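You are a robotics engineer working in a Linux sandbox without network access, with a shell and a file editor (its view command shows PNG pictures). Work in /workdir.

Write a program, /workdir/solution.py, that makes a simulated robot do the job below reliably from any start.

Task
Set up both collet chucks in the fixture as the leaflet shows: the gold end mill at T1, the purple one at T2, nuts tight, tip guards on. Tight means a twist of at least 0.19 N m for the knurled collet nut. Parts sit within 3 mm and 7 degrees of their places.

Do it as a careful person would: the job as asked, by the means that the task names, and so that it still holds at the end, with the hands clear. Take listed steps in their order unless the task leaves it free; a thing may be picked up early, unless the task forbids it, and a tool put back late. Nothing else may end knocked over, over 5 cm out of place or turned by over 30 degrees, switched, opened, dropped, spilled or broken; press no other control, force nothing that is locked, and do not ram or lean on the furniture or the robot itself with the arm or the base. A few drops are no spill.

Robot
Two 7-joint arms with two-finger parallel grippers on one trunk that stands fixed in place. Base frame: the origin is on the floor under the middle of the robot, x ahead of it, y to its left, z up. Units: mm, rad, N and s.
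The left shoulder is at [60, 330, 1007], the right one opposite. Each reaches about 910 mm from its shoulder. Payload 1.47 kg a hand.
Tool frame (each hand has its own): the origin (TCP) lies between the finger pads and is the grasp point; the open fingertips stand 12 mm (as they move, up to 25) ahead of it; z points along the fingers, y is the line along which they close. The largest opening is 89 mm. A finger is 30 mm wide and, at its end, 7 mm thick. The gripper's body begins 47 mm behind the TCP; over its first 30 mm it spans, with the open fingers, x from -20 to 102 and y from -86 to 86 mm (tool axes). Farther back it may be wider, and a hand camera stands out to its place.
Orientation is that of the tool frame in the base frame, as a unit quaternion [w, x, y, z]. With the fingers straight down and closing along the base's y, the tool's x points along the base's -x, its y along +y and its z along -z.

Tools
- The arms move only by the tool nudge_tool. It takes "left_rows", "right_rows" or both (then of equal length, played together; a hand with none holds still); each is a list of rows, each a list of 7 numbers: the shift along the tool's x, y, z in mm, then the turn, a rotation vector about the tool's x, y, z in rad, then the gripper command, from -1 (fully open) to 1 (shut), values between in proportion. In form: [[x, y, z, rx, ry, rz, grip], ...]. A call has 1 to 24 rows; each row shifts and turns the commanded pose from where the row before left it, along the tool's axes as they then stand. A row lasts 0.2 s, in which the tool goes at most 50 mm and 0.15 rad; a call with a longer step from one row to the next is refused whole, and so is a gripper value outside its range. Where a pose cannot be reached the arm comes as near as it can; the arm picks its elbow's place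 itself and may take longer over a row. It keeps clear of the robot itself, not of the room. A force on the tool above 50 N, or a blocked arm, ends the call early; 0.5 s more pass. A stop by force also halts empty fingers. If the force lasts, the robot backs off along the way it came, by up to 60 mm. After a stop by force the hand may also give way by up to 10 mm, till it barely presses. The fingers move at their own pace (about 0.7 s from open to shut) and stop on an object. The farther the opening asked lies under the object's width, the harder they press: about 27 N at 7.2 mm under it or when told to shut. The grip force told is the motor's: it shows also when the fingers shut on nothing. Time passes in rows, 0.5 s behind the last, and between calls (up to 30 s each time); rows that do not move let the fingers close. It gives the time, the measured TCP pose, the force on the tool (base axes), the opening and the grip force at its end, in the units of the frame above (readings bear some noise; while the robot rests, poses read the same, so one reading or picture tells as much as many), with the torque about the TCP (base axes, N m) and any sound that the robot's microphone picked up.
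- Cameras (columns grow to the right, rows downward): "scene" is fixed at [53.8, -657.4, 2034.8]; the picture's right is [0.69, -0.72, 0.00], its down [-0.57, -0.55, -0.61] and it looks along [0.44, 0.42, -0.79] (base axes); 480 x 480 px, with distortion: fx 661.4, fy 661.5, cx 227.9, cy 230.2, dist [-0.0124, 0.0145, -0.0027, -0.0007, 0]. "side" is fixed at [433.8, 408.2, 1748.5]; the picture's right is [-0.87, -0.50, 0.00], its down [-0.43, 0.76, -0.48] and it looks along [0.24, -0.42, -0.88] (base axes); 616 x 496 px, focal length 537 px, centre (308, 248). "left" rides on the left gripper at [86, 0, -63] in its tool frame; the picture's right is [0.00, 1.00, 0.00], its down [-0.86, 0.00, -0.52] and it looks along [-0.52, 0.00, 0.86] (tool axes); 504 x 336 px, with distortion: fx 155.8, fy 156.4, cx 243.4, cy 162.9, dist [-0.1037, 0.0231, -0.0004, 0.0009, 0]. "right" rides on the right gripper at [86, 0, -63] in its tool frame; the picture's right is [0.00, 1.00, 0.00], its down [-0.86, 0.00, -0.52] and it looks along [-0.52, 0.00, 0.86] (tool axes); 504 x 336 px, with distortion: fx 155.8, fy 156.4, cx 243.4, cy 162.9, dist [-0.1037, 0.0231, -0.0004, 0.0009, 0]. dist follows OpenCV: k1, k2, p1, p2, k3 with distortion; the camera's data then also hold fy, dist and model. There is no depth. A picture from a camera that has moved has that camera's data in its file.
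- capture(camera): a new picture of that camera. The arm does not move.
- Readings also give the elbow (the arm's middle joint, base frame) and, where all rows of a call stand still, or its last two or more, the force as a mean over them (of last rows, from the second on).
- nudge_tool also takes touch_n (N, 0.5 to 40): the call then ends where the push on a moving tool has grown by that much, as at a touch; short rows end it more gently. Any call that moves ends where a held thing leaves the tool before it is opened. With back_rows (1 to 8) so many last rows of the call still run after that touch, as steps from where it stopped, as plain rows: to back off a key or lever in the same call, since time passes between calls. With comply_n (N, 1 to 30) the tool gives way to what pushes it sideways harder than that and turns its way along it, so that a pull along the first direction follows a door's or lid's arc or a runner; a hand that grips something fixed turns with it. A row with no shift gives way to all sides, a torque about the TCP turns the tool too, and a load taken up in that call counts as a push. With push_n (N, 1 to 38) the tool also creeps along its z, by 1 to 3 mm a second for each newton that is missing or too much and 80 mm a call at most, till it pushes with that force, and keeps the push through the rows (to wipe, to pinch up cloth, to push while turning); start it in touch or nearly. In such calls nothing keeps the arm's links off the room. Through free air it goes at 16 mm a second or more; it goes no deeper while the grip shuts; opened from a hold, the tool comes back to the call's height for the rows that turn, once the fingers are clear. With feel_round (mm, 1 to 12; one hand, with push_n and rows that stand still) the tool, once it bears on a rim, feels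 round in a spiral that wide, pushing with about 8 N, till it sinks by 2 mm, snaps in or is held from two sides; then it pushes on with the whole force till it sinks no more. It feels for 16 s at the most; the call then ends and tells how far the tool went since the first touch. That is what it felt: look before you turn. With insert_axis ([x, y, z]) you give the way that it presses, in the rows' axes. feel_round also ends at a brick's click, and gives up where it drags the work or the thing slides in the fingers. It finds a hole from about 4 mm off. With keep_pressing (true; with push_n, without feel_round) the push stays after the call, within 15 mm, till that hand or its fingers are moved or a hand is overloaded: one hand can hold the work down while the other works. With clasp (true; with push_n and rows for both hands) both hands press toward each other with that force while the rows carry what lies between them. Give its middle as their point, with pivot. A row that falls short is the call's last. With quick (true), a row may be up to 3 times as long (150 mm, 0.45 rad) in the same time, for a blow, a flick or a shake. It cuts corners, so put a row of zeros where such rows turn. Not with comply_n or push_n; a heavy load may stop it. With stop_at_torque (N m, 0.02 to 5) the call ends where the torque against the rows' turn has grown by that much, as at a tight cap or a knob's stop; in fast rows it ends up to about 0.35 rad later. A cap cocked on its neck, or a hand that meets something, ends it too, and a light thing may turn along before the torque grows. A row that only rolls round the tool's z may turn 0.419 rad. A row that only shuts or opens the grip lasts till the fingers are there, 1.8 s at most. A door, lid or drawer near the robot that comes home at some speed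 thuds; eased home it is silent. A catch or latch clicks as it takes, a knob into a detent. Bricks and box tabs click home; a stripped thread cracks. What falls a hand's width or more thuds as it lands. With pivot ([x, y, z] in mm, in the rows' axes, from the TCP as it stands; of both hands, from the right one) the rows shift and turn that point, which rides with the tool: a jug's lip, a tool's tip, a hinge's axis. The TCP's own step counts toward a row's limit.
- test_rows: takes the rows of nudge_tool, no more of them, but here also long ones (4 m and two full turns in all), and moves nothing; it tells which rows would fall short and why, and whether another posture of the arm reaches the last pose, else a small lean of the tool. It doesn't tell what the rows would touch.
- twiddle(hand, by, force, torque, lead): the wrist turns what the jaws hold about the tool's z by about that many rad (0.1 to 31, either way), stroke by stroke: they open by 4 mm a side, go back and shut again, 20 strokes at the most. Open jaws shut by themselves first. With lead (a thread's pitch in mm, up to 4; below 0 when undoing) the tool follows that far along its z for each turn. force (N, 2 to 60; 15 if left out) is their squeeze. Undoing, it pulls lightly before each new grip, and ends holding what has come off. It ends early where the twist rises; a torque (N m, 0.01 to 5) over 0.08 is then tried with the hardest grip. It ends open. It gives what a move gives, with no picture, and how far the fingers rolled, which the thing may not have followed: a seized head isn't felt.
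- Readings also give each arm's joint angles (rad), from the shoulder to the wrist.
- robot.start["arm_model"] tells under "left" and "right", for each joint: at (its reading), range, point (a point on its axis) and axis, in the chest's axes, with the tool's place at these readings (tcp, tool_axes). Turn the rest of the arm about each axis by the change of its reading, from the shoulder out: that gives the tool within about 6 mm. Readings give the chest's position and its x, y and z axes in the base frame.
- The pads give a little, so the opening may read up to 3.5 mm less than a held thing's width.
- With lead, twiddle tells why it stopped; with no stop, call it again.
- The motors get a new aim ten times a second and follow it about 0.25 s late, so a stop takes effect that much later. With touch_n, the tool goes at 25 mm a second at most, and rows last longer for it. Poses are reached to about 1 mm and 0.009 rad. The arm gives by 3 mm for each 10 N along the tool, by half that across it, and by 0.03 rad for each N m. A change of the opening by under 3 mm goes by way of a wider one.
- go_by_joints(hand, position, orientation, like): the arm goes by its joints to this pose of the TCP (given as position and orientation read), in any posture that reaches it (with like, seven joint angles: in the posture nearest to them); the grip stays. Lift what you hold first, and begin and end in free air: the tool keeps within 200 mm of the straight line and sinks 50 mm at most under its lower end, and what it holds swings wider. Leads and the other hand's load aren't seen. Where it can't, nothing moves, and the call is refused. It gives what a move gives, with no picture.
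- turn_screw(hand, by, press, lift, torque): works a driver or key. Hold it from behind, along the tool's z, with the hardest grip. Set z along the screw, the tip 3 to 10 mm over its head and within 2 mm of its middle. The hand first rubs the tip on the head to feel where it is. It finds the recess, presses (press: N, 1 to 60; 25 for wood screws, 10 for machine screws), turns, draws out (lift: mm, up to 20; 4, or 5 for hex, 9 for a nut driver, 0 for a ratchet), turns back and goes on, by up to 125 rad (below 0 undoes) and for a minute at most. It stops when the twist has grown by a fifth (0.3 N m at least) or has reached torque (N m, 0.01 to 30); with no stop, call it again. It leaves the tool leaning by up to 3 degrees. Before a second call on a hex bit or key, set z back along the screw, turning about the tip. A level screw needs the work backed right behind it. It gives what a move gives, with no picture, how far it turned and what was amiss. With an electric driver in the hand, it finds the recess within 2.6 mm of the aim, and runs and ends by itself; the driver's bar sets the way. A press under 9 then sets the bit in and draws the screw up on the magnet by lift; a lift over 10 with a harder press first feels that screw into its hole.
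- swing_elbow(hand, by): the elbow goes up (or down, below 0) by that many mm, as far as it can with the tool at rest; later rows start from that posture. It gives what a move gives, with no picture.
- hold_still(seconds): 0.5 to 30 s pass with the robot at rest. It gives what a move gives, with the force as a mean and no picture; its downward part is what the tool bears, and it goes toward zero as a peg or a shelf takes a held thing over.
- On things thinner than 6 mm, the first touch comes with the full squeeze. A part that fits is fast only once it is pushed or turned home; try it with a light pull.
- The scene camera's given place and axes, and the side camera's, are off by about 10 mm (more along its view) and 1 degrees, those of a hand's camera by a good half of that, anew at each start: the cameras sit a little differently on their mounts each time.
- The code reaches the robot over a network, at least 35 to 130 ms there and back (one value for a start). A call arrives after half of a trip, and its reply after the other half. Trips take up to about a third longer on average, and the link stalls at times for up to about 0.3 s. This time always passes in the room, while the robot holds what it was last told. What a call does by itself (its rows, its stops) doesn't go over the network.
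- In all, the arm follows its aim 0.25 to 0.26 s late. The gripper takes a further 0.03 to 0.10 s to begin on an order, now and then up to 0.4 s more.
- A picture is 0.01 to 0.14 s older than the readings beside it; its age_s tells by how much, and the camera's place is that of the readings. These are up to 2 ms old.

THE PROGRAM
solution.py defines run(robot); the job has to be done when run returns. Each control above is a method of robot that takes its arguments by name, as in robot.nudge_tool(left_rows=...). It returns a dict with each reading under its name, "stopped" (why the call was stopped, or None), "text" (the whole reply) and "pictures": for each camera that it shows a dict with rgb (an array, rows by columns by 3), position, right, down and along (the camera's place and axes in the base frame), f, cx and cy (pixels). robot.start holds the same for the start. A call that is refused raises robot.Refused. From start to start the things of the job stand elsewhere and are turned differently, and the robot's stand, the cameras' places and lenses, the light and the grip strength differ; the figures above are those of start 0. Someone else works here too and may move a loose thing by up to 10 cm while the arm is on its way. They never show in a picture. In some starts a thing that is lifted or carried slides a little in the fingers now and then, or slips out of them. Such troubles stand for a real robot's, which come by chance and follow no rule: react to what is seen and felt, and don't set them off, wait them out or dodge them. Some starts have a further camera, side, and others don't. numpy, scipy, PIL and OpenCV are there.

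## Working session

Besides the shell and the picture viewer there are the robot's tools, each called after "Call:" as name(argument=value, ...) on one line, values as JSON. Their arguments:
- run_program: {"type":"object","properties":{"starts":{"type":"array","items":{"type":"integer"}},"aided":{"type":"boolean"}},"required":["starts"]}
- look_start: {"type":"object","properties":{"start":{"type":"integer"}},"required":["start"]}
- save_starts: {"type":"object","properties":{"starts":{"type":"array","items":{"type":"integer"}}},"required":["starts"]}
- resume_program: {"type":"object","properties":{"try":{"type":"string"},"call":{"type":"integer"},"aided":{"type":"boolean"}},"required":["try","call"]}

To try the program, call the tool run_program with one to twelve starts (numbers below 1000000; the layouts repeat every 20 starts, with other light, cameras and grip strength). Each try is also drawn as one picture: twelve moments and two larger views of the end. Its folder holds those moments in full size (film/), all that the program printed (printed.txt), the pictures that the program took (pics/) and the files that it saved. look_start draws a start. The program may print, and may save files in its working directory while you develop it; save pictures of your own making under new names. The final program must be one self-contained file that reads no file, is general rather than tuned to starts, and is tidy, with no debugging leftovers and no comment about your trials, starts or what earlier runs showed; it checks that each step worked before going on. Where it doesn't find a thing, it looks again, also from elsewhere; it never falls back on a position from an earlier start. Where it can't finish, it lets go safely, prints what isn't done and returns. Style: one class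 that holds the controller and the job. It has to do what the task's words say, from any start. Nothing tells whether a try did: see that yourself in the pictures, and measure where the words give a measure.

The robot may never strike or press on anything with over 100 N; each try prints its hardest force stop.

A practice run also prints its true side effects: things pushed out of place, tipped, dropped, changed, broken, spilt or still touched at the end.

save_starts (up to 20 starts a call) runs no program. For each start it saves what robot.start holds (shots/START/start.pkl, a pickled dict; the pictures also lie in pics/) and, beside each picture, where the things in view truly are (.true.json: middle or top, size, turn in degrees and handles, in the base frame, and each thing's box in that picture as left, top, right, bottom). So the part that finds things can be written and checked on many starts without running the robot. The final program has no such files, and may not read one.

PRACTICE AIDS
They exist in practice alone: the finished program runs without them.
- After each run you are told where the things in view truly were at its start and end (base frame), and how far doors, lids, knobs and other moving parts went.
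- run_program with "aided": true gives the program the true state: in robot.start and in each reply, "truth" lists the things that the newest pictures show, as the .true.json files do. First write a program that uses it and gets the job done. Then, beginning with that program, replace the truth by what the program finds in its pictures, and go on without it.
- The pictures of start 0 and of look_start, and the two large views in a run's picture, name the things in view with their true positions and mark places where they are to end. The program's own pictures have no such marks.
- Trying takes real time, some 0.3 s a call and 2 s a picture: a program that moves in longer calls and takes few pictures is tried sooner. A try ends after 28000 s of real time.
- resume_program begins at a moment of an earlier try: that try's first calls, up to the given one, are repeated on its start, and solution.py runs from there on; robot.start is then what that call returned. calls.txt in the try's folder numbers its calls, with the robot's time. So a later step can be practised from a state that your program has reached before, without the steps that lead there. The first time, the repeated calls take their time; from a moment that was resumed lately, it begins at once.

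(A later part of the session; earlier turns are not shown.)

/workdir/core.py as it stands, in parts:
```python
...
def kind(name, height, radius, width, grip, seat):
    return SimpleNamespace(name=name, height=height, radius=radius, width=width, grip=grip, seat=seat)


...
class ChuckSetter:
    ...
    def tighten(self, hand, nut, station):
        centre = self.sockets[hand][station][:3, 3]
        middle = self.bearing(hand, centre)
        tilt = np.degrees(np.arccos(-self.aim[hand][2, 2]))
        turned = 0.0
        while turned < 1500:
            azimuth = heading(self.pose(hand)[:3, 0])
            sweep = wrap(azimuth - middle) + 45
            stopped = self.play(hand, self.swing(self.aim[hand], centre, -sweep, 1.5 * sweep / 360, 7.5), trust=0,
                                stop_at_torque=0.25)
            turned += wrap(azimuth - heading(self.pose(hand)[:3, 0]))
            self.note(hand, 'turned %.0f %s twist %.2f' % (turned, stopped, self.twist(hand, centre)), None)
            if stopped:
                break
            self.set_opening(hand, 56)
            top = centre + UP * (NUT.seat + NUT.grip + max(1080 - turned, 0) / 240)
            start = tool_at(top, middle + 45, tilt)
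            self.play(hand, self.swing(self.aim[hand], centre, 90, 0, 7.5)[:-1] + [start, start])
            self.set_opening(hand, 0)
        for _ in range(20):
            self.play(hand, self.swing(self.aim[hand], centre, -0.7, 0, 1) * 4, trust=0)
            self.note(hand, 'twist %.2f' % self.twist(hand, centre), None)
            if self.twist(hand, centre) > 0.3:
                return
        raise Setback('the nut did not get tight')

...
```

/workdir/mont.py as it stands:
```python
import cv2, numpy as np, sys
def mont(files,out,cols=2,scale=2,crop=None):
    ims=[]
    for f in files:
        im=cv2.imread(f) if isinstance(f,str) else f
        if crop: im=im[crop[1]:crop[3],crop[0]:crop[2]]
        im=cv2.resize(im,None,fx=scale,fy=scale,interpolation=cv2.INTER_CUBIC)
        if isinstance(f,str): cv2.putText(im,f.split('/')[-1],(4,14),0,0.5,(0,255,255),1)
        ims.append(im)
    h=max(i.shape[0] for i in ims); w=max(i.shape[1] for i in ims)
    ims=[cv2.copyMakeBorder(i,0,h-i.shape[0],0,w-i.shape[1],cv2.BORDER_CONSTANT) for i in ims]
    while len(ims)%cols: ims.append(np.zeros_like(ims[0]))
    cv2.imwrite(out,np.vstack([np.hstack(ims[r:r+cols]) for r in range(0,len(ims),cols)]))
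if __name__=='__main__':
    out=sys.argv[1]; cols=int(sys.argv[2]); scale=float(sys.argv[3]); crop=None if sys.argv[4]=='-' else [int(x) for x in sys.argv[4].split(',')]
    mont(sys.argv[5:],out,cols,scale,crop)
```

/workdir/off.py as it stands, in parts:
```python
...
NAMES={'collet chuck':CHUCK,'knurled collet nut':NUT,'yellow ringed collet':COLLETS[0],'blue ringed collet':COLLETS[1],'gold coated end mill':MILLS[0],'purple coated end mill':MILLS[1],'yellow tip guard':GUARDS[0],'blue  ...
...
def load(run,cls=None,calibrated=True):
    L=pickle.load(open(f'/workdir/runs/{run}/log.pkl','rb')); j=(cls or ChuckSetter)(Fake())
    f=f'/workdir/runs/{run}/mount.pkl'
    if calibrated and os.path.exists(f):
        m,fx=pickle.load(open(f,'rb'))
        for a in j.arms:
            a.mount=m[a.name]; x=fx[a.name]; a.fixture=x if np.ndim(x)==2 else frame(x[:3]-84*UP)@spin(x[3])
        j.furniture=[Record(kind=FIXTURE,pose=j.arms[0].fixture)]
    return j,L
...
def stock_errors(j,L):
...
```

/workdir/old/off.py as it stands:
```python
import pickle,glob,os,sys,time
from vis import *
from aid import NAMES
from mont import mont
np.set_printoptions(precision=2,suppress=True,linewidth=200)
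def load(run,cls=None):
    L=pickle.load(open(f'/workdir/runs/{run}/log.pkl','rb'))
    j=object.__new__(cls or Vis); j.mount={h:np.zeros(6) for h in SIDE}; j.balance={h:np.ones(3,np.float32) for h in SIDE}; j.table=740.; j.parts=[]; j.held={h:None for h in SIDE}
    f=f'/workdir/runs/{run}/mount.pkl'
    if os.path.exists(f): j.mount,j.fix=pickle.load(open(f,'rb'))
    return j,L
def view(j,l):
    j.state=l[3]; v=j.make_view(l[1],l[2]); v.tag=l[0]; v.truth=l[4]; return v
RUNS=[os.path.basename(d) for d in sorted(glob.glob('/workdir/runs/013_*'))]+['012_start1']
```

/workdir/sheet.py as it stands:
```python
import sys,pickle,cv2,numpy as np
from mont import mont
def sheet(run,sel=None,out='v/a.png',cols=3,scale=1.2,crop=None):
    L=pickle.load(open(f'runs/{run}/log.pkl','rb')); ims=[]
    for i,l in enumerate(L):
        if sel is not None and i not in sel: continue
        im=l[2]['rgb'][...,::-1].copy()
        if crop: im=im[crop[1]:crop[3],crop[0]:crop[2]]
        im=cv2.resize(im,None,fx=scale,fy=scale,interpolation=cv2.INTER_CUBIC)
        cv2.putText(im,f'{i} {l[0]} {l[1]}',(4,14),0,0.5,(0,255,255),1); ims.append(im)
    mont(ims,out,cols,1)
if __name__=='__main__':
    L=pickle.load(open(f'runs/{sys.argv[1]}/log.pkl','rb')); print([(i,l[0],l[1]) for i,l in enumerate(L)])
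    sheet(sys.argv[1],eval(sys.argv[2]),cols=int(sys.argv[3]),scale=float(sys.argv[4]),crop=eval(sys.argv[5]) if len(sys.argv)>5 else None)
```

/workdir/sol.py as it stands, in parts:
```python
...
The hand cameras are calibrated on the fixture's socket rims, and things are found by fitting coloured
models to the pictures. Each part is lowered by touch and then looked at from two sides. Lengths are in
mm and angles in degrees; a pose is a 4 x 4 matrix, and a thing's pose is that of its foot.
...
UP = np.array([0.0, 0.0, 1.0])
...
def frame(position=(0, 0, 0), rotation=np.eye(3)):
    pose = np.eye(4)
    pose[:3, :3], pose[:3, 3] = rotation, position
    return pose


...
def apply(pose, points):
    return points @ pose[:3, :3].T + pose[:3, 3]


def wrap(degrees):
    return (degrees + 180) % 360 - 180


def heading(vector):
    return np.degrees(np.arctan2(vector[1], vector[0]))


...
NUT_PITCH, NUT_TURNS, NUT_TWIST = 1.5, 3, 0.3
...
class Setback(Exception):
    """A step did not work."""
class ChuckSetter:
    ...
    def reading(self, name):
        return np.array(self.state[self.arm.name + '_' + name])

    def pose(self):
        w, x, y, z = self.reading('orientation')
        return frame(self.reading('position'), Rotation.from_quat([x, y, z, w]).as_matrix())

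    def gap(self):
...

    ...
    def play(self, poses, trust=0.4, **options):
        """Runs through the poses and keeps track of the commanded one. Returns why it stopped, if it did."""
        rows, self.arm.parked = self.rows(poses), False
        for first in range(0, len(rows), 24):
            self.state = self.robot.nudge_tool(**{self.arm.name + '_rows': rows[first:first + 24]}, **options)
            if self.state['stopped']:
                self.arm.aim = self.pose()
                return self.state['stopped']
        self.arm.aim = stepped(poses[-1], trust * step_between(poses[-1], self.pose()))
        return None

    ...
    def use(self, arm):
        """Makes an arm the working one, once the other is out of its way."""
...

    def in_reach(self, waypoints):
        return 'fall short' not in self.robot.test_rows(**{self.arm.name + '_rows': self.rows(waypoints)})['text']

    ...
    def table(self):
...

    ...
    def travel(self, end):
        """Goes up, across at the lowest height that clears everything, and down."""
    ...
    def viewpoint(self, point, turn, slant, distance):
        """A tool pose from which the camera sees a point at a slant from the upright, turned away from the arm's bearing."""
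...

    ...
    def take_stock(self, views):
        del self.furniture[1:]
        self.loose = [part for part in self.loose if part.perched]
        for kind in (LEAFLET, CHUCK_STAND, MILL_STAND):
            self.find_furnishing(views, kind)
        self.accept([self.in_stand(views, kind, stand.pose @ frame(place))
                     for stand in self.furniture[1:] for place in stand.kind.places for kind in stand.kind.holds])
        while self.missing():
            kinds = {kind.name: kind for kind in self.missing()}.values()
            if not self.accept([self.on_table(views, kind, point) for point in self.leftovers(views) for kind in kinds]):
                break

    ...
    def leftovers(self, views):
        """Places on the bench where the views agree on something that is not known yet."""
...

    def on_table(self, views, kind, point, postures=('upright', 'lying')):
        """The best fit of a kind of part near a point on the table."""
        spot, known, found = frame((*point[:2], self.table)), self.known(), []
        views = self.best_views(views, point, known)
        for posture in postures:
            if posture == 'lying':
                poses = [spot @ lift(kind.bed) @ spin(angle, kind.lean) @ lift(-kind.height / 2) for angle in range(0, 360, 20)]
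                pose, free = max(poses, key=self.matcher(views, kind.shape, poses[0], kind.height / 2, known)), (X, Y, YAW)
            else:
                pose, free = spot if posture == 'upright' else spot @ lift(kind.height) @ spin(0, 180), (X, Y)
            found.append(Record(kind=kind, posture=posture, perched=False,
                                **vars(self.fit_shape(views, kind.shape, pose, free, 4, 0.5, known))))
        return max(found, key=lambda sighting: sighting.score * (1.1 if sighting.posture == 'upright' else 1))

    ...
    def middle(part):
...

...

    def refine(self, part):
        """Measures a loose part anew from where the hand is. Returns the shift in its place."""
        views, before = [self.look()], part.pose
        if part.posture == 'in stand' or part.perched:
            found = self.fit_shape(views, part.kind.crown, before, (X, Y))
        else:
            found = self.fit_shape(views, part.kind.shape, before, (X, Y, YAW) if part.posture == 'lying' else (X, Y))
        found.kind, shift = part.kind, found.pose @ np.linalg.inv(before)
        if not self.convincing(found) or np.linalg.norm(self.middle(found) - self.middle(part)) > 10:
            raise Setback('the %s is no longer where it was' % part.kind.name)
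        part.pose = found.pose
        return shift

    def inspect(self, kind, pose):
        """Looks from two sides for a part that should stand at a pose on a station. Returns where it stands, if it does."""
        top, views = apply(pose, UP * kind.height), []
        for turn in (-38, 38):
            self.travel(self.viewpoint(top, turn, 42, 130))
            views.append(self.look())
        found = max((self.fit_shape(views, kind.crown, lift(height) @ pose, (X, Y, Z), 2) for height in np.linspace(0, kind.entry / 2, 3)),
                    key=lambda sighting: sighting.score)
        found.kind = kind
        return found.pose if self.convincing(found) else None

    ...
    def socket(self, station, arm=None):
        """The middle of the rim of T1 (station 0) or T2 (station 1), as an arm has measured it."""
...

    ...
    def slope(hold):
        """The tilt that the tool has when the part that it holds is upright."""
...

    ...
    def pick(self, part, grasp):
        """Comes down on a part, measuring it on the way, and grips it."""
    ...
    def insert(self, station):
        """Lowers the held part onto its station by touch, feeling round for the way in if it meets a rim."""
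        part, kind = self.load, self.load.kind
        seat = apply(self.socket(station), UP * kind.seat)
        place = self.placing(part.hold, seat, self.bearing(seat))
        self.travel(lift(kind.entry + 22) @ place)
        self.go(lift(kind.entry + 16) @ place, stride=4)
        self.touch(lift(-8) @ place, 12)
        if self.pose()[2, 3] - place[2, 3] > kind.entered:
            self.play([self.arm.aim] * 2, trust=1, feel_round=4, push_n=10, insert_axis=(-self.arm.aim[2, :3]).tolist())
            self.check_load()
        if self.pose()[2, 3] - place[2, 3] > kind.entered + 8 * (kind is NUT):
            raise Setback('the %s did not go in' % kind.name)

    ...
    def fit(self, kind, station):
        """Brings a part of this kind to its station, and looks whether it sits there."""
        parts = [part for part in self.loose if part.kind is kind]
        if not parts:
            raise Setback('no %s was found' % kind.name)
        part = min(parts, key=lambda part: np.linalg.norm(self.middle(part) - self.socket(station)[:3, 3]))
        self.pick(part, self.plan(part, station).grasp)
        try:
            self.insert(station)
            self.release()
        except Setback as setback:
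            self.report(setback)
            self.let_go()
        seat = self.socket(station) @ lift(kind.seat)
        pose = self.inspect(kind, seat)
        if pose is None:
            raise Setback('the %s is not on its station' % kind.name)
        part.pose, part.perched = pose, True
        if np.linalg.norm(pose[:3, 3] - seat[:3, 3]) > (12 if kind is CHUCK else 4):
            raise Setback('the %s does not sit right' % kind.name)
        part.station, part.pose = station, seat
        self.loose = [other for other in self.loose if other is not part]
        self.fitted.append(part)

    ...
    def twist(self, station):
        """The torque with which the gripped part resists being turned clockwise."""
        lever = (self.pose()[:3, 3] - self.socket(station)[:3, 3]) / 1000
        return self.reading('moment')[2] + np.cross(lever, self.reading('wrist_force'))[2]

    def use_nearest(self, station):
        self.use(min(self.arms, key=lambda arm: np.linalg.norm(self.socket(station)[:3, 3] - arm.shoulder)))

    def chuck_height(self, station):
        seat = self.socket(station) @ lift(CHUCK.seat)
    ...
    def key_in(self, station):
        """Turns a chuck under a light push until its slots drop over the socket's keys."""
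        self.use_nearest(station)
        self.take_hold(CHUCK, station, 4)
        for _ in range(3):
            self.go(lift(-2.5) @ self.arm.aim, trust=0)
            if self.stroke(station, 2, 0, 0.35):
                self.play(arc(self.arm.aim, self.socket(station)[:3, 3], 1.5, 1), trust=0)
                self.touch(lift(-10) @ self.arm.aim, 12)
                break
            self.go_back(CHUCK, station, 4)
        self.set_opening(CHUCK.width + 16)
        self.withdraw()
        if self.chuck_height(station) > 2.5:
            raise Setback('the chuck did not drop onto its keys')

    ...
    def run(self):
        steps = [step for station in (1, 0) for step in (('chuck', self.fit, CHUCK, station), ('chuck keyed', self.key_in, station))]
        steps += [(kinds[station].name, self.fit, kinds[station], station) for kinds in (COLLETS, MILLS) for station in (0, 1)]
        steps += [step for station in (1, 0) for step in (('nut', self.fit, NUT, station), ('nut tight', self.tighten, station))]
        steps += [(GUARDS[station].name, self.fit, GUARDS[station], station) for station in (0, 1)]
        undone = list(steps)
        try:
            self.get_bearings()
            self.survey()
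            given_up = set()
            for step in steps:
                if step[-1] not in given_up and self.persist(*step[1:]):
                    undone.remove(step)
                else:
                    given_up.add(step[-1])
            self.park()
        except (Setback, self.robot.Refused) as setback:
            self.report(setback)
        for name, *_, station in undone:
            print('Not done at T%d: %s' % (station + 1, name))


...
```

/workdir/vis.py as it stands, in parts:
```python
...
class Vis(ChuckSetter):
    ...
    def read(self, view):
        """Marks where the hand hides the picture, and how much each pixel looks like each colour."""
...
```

```bash
cd /workdir; python3 - <<'E'
s=open('sol.py').read()
def rep(a,b,n=1):
    global s
    assert s.count(a)==n,(a,s.count(a)); s=s.replace(a,b)
rep('''    def on_table(self, views, kind, point, postures=('upright', 'lying')):
        """The best fit of a kind of part near a point on the table."""
        spot, known, found = frame((*point[:2], self.table)), self.known(), []
''','''    def on_table(self, views, kind, point, known, postures=('upright', 'lying')):
        """The best fit of a kind of part near a point on the table."""
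        spot, found = frame((*point[:2], self.table)), []
''')
rep("self.on_table(views, kind, point) for point in self.leftovers(views) for kind in kinds]","self.on_table(views, kind, point, self.known()) for point in self.leftovers(views) for kind in kinds]")
rep('''    def refine(self, part):''','''    def look_round(self, point):
        """Two close pictures of a point, from different sides."""
        views = []
        for turn in (-38, 38):
            self.travel(self.viewpoint(point, turn, 42, 130))
            views.append(self.look())
        return views

    def examine(self, part):
        """Looks closely how a part stands or lies on the table."""
        point = self.middle(part)
        self.use_nearest(point)
        found = self.on_table(self.look_round(point), part.kind, point, self.known(without=part), ('upright', 'inverted', 'lying'))
        if not self.convincing(found):
            raise Setback('the %s is no longer where it was' % part.kind.name)
        part.pose, part.posture = found.pose, found.posture

    def refine(self, part):''')
rep('''        top, views = apply(pose, UP * kind.height), []
        for turn in (-38, 38):
            self.travel(self.viewpoint(top, turn, 42, 130))
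            views.append(self.look())
''','''        views = self.look_round(apply(pose, UP * kind.height))
''')
rep('''    def use_nearest(self, station):
        self.use(min(self.arms, key=lambda arm: np.linalg.norm(self.socket(station)[:3, 3] - arm.shoulder)))

''','')
rep('''    def in_reach(self''','''    def use_nearest(self, point):
        self.use(min(self.arms, key=lambda arm: np.linalg.norm(point - arm.shoulder)))

    def in_reach(self''')
rep("self.use_nearest(station)","self.use_nearest(self.socket(station)[:3, 3])",2)
rep('''        self.pick(part, self.plan(part, station).grasp)
''','''        if part.posture != 'in stand' and not part.perched:
            self.examine(part)
        self.pick(part, self.plan(part, station).grasp)
''')
open('sol.py','w').write(s)
E
cat > harness.py <<'E'
import pickle, traceback, time, sys
from off import *
np.set_printoptions(precision=1,suppress=True,linewidth=200)
def short(k): return ''.join(w[0] for w in k.name.split())
class Dev(ChuckSetter):
    def __init__(s,r):
        super().__init__(r); s.log=[]; s.T=[]; s.depth=[]; s.out=open('dev.txt','w',buffering=1); s.ncall=0
        real=r
        class Proxy:
            def __getattr__(p,n):
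                f=getattr(real,n)
                if n in('start','Refused'): return f
                def call(**k):
                    o=f(**k); s.ncall+=1
                    if n=='capture': s.last=o
                    if n=='nudge_tool':
                        heard=[l for l in o['text'].split('\n') if 'heard' in l]
                        if heard: s.say('   ',heard)
                        if 'feel_round' in k: s.say('    FEEL',str(o['stopped'])[:100],[l[:200] for l in o['text'].split('\n') if 'first touch' in l or 'felt' in l])
                    return o
                return call
        s.robot=Proxy()
    def say(s,*a): print(*a,file=s.out)
    def report(s,t): s.say('  SETBACK',str(t)[:200],'t',s.state['t'],'call',s.ncall)
    def look(s):
        v=super().look(); s.T=s.last.get('truth') or []
        fr=sys._getframe(1); names=[]
        while fr and len(names)<3:
            if fr.f_code.co_filename.endswith('sol.py'): names.append(fr.f_code.co_name)
            fr=fr.f_back
        s.log.append((' '.join(names[::-1])+' '+getattr(s,'cur',''),s.arm.name,s.last['pictures'][s.arm.name],{k:v for k,v in s.state.items() if k not in('pictures','truth')},s.T))
        return v
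    def err(s,kind,pose):
        m=apply(pose,UP*kind.height/2); c=[t for t in s.T if NAMES.get(t['name']) is kind]
        if not c: return 'no truth'
        t=min(c,key=lambda t:np.linalg.norm(t['centre']-m)); return 'err %s tilt %s yaw %.0f'%(m-t['centre'],t['tilt'],t['yaw'])
    def convincing(s,x):
        s.lastq=(x.quality,x.area,x.pose); return ChuckSetter.convincing(x)
    def fit_rims(s,views):
        q=super().fit_rims(views); s.say('rims',s.arm.name,'%.2f'%q,s.arm.fixture[:3,3],'%.1f'%heading(s.arm.fixture[:3,0]),s.arm.mount[:3],s.arm.mount[3:]*1000); return q
    def take_stock(s,views):
        super().take_stock(views)
        try: s.say('stock #%d'%len(s.log),stock_errors(s,s.log[-4:]))
        except Exception: s.say('stock',[(p.kind.name,p.posture,s.middle(p)) for p in s.loose])
    def persist(s,step,*a):
        s.cur=short(a[0]) if len(a)>1 else ''
        s.say('STEP',step.__name__,s.cur,a[-1],'t',s.state['t'],'call',s.ncall); return super().persist(step,*a)
    def examine(s,part):
        try: super().examine(part)
        finally: s.say('  examine #%d'%len(s.log),part.posture,'q%.2f'%s.lastq[0],s.err(part.kind,part.pose))
    def refine(s,part):
        try: return super().refine(part)
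        finally: s.say('  refine #%d'%(len(s.log)-1),'q%.2f a%d'%s.lastq[:2],s.err(part.kind,s.lastq[2]))
    def inspect(s,kind,pose):
        p=super().inspect(kind,pose); q=s.lastq
        s.say('  inspect #%d'%len(s.log),short(kind),'q%.2f a%d'%q[:2],'off',q[2][:3,3]-pose[:3,3],'seat',s.err(kind,pose)); return p
    def plan(s,part,station):
        p=super().plan(part,station)
        s.say('  plan',s.middle(part),p.arm.name,'cost %.1f az %.0f->%.0f tilt %.0f->%.0f'%(p.cost,heading(p.grasp[:3,1])+90,heading(p.place[:3,1])+90,s.slope(np.linalg.inv(p.grasp)),s.slope(np.linalg.inv(p.place))),'call',s.ncall); return p
    def touch(s,end,force):
        try: return super().touch(end,force)
        finally: s.say('  touch over end %s'%(s.pose()[:3,3]-end[:3,3]),str(s.state['stopped'])[:30],'F',s.reading('wrist_force'),'gap',s.gap(),'call',s.ncall)
    def release(s):
        s.say('  release foot',(s.pose()@s.load.hold)[:3,3],'gap',s.gap()); super().release()
    def stroke(s,station,*a):
        a0=heading(s.pose()[:3,1]); z0=s.pose()[2,3]; r=super().stroke(station,*a)
        if r or s.gap()<40: s.say('  stroke %.0f dz %.1f'%(wrap(heading(s.pose()[:3,1])-a0),s.pose()[2,3]-z0),str(s.state['stopped'])[:60],'twist %.2f'%ChuckSetter.twist(s,station),'F',s.reading('wrist_force'),'call',s.ncall)
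        return r
    def twist(s,station):
        t=super().twist(station); s.out.write(' tw%.2f'%t+('\n' if t>NUT_TWIST else '')); return t
    def save(s):
        pickle.dump(s.log,open('log.pkl','wb'))
        pickle.dump(({a.name:a.mount for a in s.arms},{a.name:a.fixture for a in s.arms}),open('mount.pkl','wb'))
def run(robot,cls=Dev):
    j=cls(robot); t0=time.process_time()
    try: j.run()
    except Exception: j.say(traceback.format_exc()); print('CRASH')
    j.say('END t',j.state['t'],'calls',j.ncall,'pics',len(j.log),'cpu %.0f'%(time.process_time()-t0)); j.save()
E
cat > solution.py <<'E'
import sys; sys.path.insert(0,'/workdir')
from harness import run
E
```

```text
(no output)
```

Call:
run_program(starts=[10], aided=true)

```text
start 10: the program ran to its end; ended at 440 s after 295 calls; force stops 0; side effects: none; picture: runs/016_start10/film.png
truly, at the start (base frame, mm): collet chuck middle [674.0, 300.0, 807.0], turned 0.0 degrees; yellow ringed collet middle [640.0, -202.0, 758.0], turned 75.0 degrees; gold coated end mill middle [734.0, -326.0, 779.0], turned 112.0 degrees; yellow tip guard middle [538.0, -319.0, 752.0], turned 98.0 degrees; collet chuck middle [716.0, 220.0, 807.0], turned 42.0 degrees; blue ringed collet middle [639.0, -405.0, 758.0], turned 61.0 degrees; purple coated end mill middle [755.0, -378.0, 782.0], turned 152.0 degrees; blue tip guard middle [517.0, -251.0, 752.0], turned 100.0 degrees; knurled collet nut middle [577.0, 98.0, 751.0], turned 122.0 degrees; knurled collet nut middle [577.0, 203.0, 751.0], turned 67.0 degrees; chuck stand middle [695.0, 260.0, 777.0], turned -62.0 degrees
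truly, at the end (base frame, mm): collet chuck middle [674.0, 300.0, 807.0], turned 0.0 degrees; yellow ringed collet middle [640.0, -202.0, 758.0], turned 75.0 degrees; gold coated end mill middle [734.0, -326.0, 779.0], turned 112.0 degrees; yellow tip guard middle [538.0, -319.0, 752.0], turned 98.0 degrees; collet chuck middle [723.0, -115.0, 824.0], turned 38.0 degrees; blue ringed collet middle [639.0, -405.0, 758.0], turned 61.0 degrees; purple coated end mill middle [755.0, -378.0, 782.0], turned 152.0 degrees; blue tip guard middle [517.0, -251.0, 752.0], turned 100.0 degrees; knurled collet nut middle [577.0, 98.0, 751.0], turned 122.0 degrees; knurled collet nut middle [577.0, 203.0, 751.0], turned 67.0 degrees; chuck stand middle [695.0, 260.0, 777.0], turned -62.0 degrees; end mill stand middle [744.0, -352.0, 755.0], turned -68.0 degrees
Not done at T2: chuck
Not done at T2: chuck keyed
Not done at T1: chuck
Not done at T1: chuck keyed
Not done at T1: yellow collet
Not done at T2: blue collet
Not done at T1: gold end mill
Not done at T2: purple end mill
Not done at T2: nut
Not done at T2: nut tight
Not done at T1: nut
Not done at T1: nut tight
Not done at T1: yellow tip guard
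Not done at T2: blue tip guard
```

```bash
cd /workdir; cut -c1-230 runs/016_start10/dev.txt | head -40; python3 sheet.py 016_start10 "range(2,21)" 5 0.62 >/dev/null
```

```text
rims right 0.73 [723.2 -54.9 738.6] 90.0 [ 5.4 -0.9 -6.2] [ 4.2 -1.2  0.5]
rims left 0.79 [723.  -54.3 738.4] 90.4 [-0.6  6.3 -3.6] [ 6.6  4.9 -3. ]
stock #16 leafl 2/0 chuck 1/-3 end m 4/-0 c 2.4 q0.65 c 3.1 q0.65 pem 1.3 q0.52 gem 1.7 q0.46 n 1.4 q0.62 n 1.4 q0.65 ytg 2.9 q0.75 btg 1.3 q0.64 bc 1.7 q0.33 yc 2.0 q0.36
STEP fit c 1 t 55.1 call 40
  plan [714.  219.7 805.6] left cost 4.4 az -30->-34 tilt 32->32 call 43
  refine #16 q0.61 a956 err [-1.   0.4 -1.4] tilt 0 yaw 42
  refine #17 q0.57 a1034 err [-0.5  0.4 -1.4] tilt 0 yaw 42
  refine #18 q0.57 a2258 err [-0.5  0.4 -1.4] tilt 0 yaw 42
  touch over end [-0.5 -0.  15.6] stopped in row 15 (left hand): F [ 1.7  0.3 -0.7] gap 34.9 call 55
  release foot [ 723.3 -115.   764. ] gap 34.9
  inspect #21 c q0.49 a7142 off [-23.5   2.2  59. ] seat err [ 0.5  0.7 -8.6] tilt 0 yaw 38
  SETBACK the chuck does not sit right t 95.3 call 62
stock #25 leafl 1/0 chuck 3/-3 end m 3/-1 c 55.5 q0.65 c 3.0 q0.66 pem 1.5 q0.44 gem 1.9 q0.44 n 1.6 q0.62 n 1.5 q0.60 ytg 2.9 q0.75 btg 1.2 q0.65 bc 1.5 q0.31 yc 1.9 q0.34
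  plan [ 700.  -112.   874.4] right cost 0.0 az 19->18 tilt 24->24 call 75
  refine #25 q0.57 a645 err [10.   6.  50.4] tilt 0 yaw 38
  SETBACK the chuck is no longer where it was t 120.4 call 77
stock #30 leafl 1/0 chuck 3/-2 end m 3/-1 c 55.5 q0.65 c 3.0 q0.63 pem 1.7 q0.42 gem 2.0 q0.37 n 1.7 q0.68 n 1.7 q0.64 yc 1.9 q0.39 btg 1.5 q0.63 ytg 1.7 q0.78 bc 2.3 q0.23
  plan [ 700.  -112.   874.4] right cost 0.0 az 19->18 tilt 24->24 call 92
  refine #30 q0.60 a665 err [ 8.   7.  50.4] tilt 0 yaw 38
  SETBACK the chuck is no longer where it was t 146.0 call 94
stock #35 leafl 1/0 chuck 2/-4 end m 2/-0 c 55.5 q0.65 c 2.4 q0.69 pem 1.9 q0.45 gem 2.0 q0.44 n 1.8 q0.62 n 1.6 q0.48 btg 3.0 q0.67 yc 2.2 q0.39 bc 1.7 q0.32 ytg 2.1 q0.74
  plan [ 700.  -112.   874.4] right cost 0.0 az 19->18 tilt 24->24 call 109
  refine #35 q0.58 a681 err [ 9.   6.7 50.4] tilt 0 yaw 38
  SETBACK the chuck is no longer where it was t 171.1 call 111
stock #40 leafl 2/0 chuck 3/-2 end m 3/-1 c 55.5 q0.65 c 2.6 q0.67 pem 1.4 q0.49 gem 2.1 q0.40 n 1.8 q0.63 n 1.7 q0.64 ytg 3.1 q0.73 btg 1.4 q0.64 yc 2.0 q0.37 bc 2.0 q0.31
  plan [ 700.  -112.   874.4] right cost 0.0 az 19->18 tilt 24->24 call 126
  refine #40 q0.59 a652 err [ 9.2  5.5 50.4] tilt 0 yaw 38
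  SETBACK the chuck is no longer where it was t 194.3 call 128
stock #45 leafl 2/0 chuck 4/0 end m 4/-2 c 55.5 q0.65 c 2.9 q0.64 gem 3.3 q0.50 pem 2.6 q0.59 n 1.7 q0.70 n 2.1 q0.67 btg 1.8 q0.61 yc 1.8 q0.36 ytg 1.4 q0.73 bc 1.7 q0.29
  plan [ 700.  -112.   874.4] right cost 0.0 az 19->18 tilt 24->24 call 143
  refine #45 q0.63 a690 err [ 8.7  6.7 50.4] tilt 0 yaw 38
  SETBACK the chuck is no longer where it was t 220.6 call 145
stock #50 leafl 1/0 chuck 3/-2 end m 2/0 c 55.5 q0.65 c 2.8 q0.72 pem 1.8 q0.39 gem 2.0 q0.42 n 2.0 q0.60 n 1.9 q0.40 btg 1.8 q0.69 bc 2.0 q0.32 ytg 2.0 q0.74 yc 2.2 q0.35
  plan [ 700.  -112.   874.4] right cost 0.0 az 19->18 tilt 24->24 call 160
  refine #50 q0.58 a626 err [ 9.2  7.2 50.4] tilt 0 yaw 38
  SETBACK the chuck is no longer where it was t 245.9 call 162
stock #55 leafl 2/0 chuck 1/-3 end m 3/-1 c 55.5 q0.65 c 2.8 q0.69 pem 1.6 q0.47 gem 1.8 q0.42 n 1.8 q0.62 n 1.7 q0.62 ytg 2.7 q0.75 btg 1.4 q0.66 yc 2.0 q0.39 bc 2.0 q0.32
STEP fit c 0 t 259.3 call 174
  plan [ 700.  -112.   874.4] right cost 0.1 az 19->27 tilt 24->24 call 177
  refine #55 q0.57 a664 err [ 8.5  7.7 50.4] tilt 0 yaw 38
```

View /workdir/v/a.png

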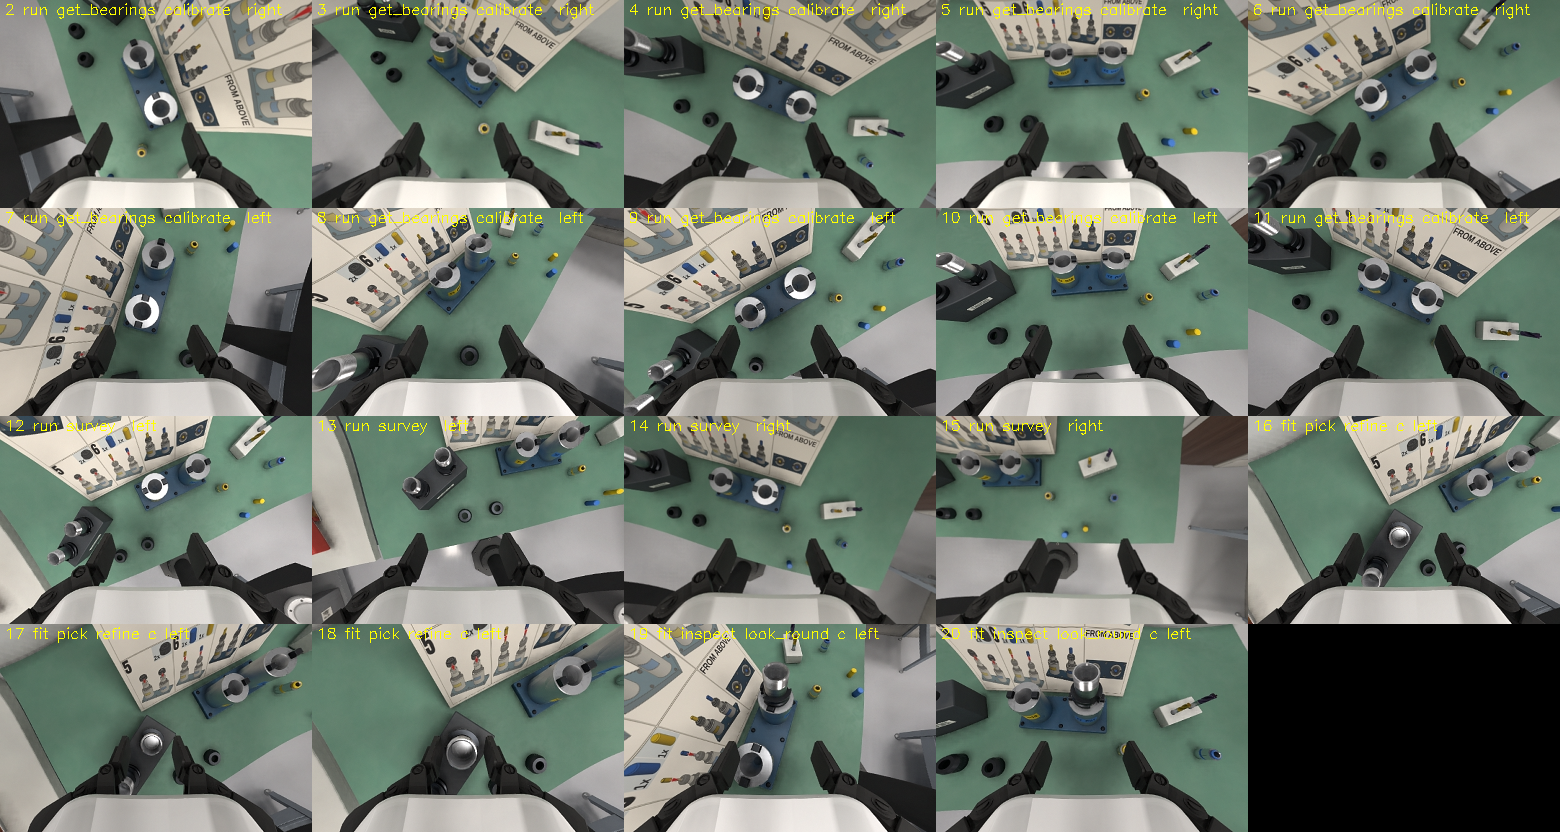

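```bash
cd /workdir; python3 - <<'E'
s=open('harness.py').read()
s=s.replace("""'seat',s.err(kind,pose)); return p
""","""'seat',s.err(kind,pose))
        if TRUE_INSPECT:
            m=apply(pose,UP*kind.height/2); c=[t for l in s.log[-2:] for t in l[4] if NAMES.get(t['name']) is kind and np.hypot(*(t['centre']-m)[:2])<15]
            return frame(np.array(c[0]['centre'])-UP*kind.height/2+[0,0,s.table-740]) if c else None
        return p
""").replace("class Dev(","TRUE_INSPECT=True\nclass Dev(")
open('harness.py','w').write(s)
s=open('sol.py').read()
s=s.replace("""        for name, *_, station in undone:
            print('Not done at T%d: %s' % (station + 1, name))""","""        if undone:
            print('Not done: ' + ', '.join('T%d %s' % (station + 1, name) for name, *_, station in undone))""")
open('sol.py','w').write(s)
E
```

```text
(no output)
```

Call:
run_program(starts=[10,7], aided=true)

```text
start 10: the program ran to its end; ended at 747 s after 747 calls; force stops 0; side effects: none; picture: runs/017_start10/film.png
truly, at the start (base frame, mm): collet chuck middle [674.0, 300.0, 807.0], turned 0.0 degrees; yellow ringed collet middle [640.0, -202.0, 758.0], turned 75.0 degrees; gold coated end mill middle [734.0, -326.0, 779.0], turned 112.0 degrees; yellow tip guard middle [538.0, -319.0, 752.0], turned 98.0 degrees; collet chuck middle [716.0, 220.0, 807.0], turned 42.0 degrees; blue ringed collet middle [639.0, -405.0, 758.0], turned 61.0 degrees; purple coated end mill middle [755.0, -378.0, 782.0], turned 152.0 degrees; blue tip guard middle [517.0, -251.0, 752.0], turned 100.0 degrees; knurled collet nut middle [577.0, 98.0, 751.0], turned 122.0 degrees; knurled collet nut middle [577.0, 203.0, 751.0], turned 67.0 degrees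; chuck stand middle [695.0, 260.0, 777.0], turned -62.0 degrees
truly, at the end (base frame, mm): collet chuck middle [723.0, 6.0, 817.0], turned -91.0 degrees; yellow ringed collet middle [640.0, -202.0, 758.0], turned 75.0 degrees; gold coated end mill middle [734.0, -326.0, 779.0], turned 112.0 degrees; yellow tip guard middle [538.0, -319.0, 752.0], turned 98.0 degrees; collet chuck middle [723.0, -115.0, 817.0], turned -90.0 degrees; blue ringed collet middle [639.0, -405.0, 758.0], turned 61.0 degrees; purple coated end mill middle [755.0, -378.0, 782.0], turned 152.0 degrees; blue tip guard middle [517.0, -251.0, 752.0], turned 100.0 degrees; knurled collet nut middle [577.0, 98.0, 751.0], turned 122.0 degrees; knurled collet nut middle [577.0, 203.0, 751.0], turned 67.0 degrees; chuck stand middle [695.0, 260.0, 777.0], turned -62.0 degrees; end mill stand middle [744.0, -352.0, 755.0], turned -68.0 degrees
Not done: T1 yellow collet, T2 blue collet, T1 gold end mill, T2 purple end mill, T2 nut, T2 nut tight, T1 nut, T1 nut tight, T1 yellow tip guard, T2 blue tip guard

start 7: the program ran to its end; ended at 1390 s after 902 calls; force stops 0; side effects: none; picture: runs/017_start7/film.png
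truly, at the start (base frame, mm): collet chuck middle [687.0, 274.0, 807.0], turned -10.0 degrees; yellow ringed collet middle [607.0, -204.0, 758.0], turned 55.0 degrees; gold coated end mill middle [768.0, -345.0, 779.0], turned 67.0 degrees; yellow tip guard middle [606.0, -312.0, 752.0], turned 95.0 degrees; collet chuck middle [715.0, 189.0, 807.0], turned 32.0 degrees; blue ringed collet middle [658.0, -338.0, 758.0], turned 98.0 degrees; purple coated end mill middle [746.0, -396.0, 782.0], turned 107.0 degrees; blue tip guard middle [569.0, -376.0, 752.0], turned 112.0 degrees; knurled collet nut middle [540.0, 42.0, 751.0], turned 103.0 degrees; knurled collet nut middle [580.0, 278.0, 751.0], turned 108.0 degrees
truly, at the end (base frame, mm): collet chuck middle [723.0, 5.0, 817.0], turned -88.0 degrees; yellow ringed collet middle [723.0, 5.0, 868.0], turned -168.0 degrees; gold coated end mill middle [723.0, 5.0, 883.0], turned 121.0 degrees; yellow tip guard middle [606.0, -312.0, 752.0], turned 95.0 degrees; collet chuck middle [723.0, -115.0, 817.0], turned -92.0 degrees; blue ringed collet middle [723.0, -115.0, 868.0], turned 120.0 degrees; purple coated end mill middle [723.0, -115.0, 886.0], turned 122.0 degrees; blue tip guard middle [595.0, -395.0, 749.0], turned -73.0 degrees; knurled collet nut middle [723.0, -115.0, 876.0], turned 95.0 degrees; knurled collet nut middle [723.0, 4.0, 893.0], turned -167.0 degrees; chuck stand middle [701.0, 231.0, 777.0], turned -72.0 degrees; end mill stand middle [757.0, -370.0, 755.0], turned -114.0 degrees
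Not done: T1 nut, T1 nut tight, T1 yellow tip guard, T2 blue tip guard
```

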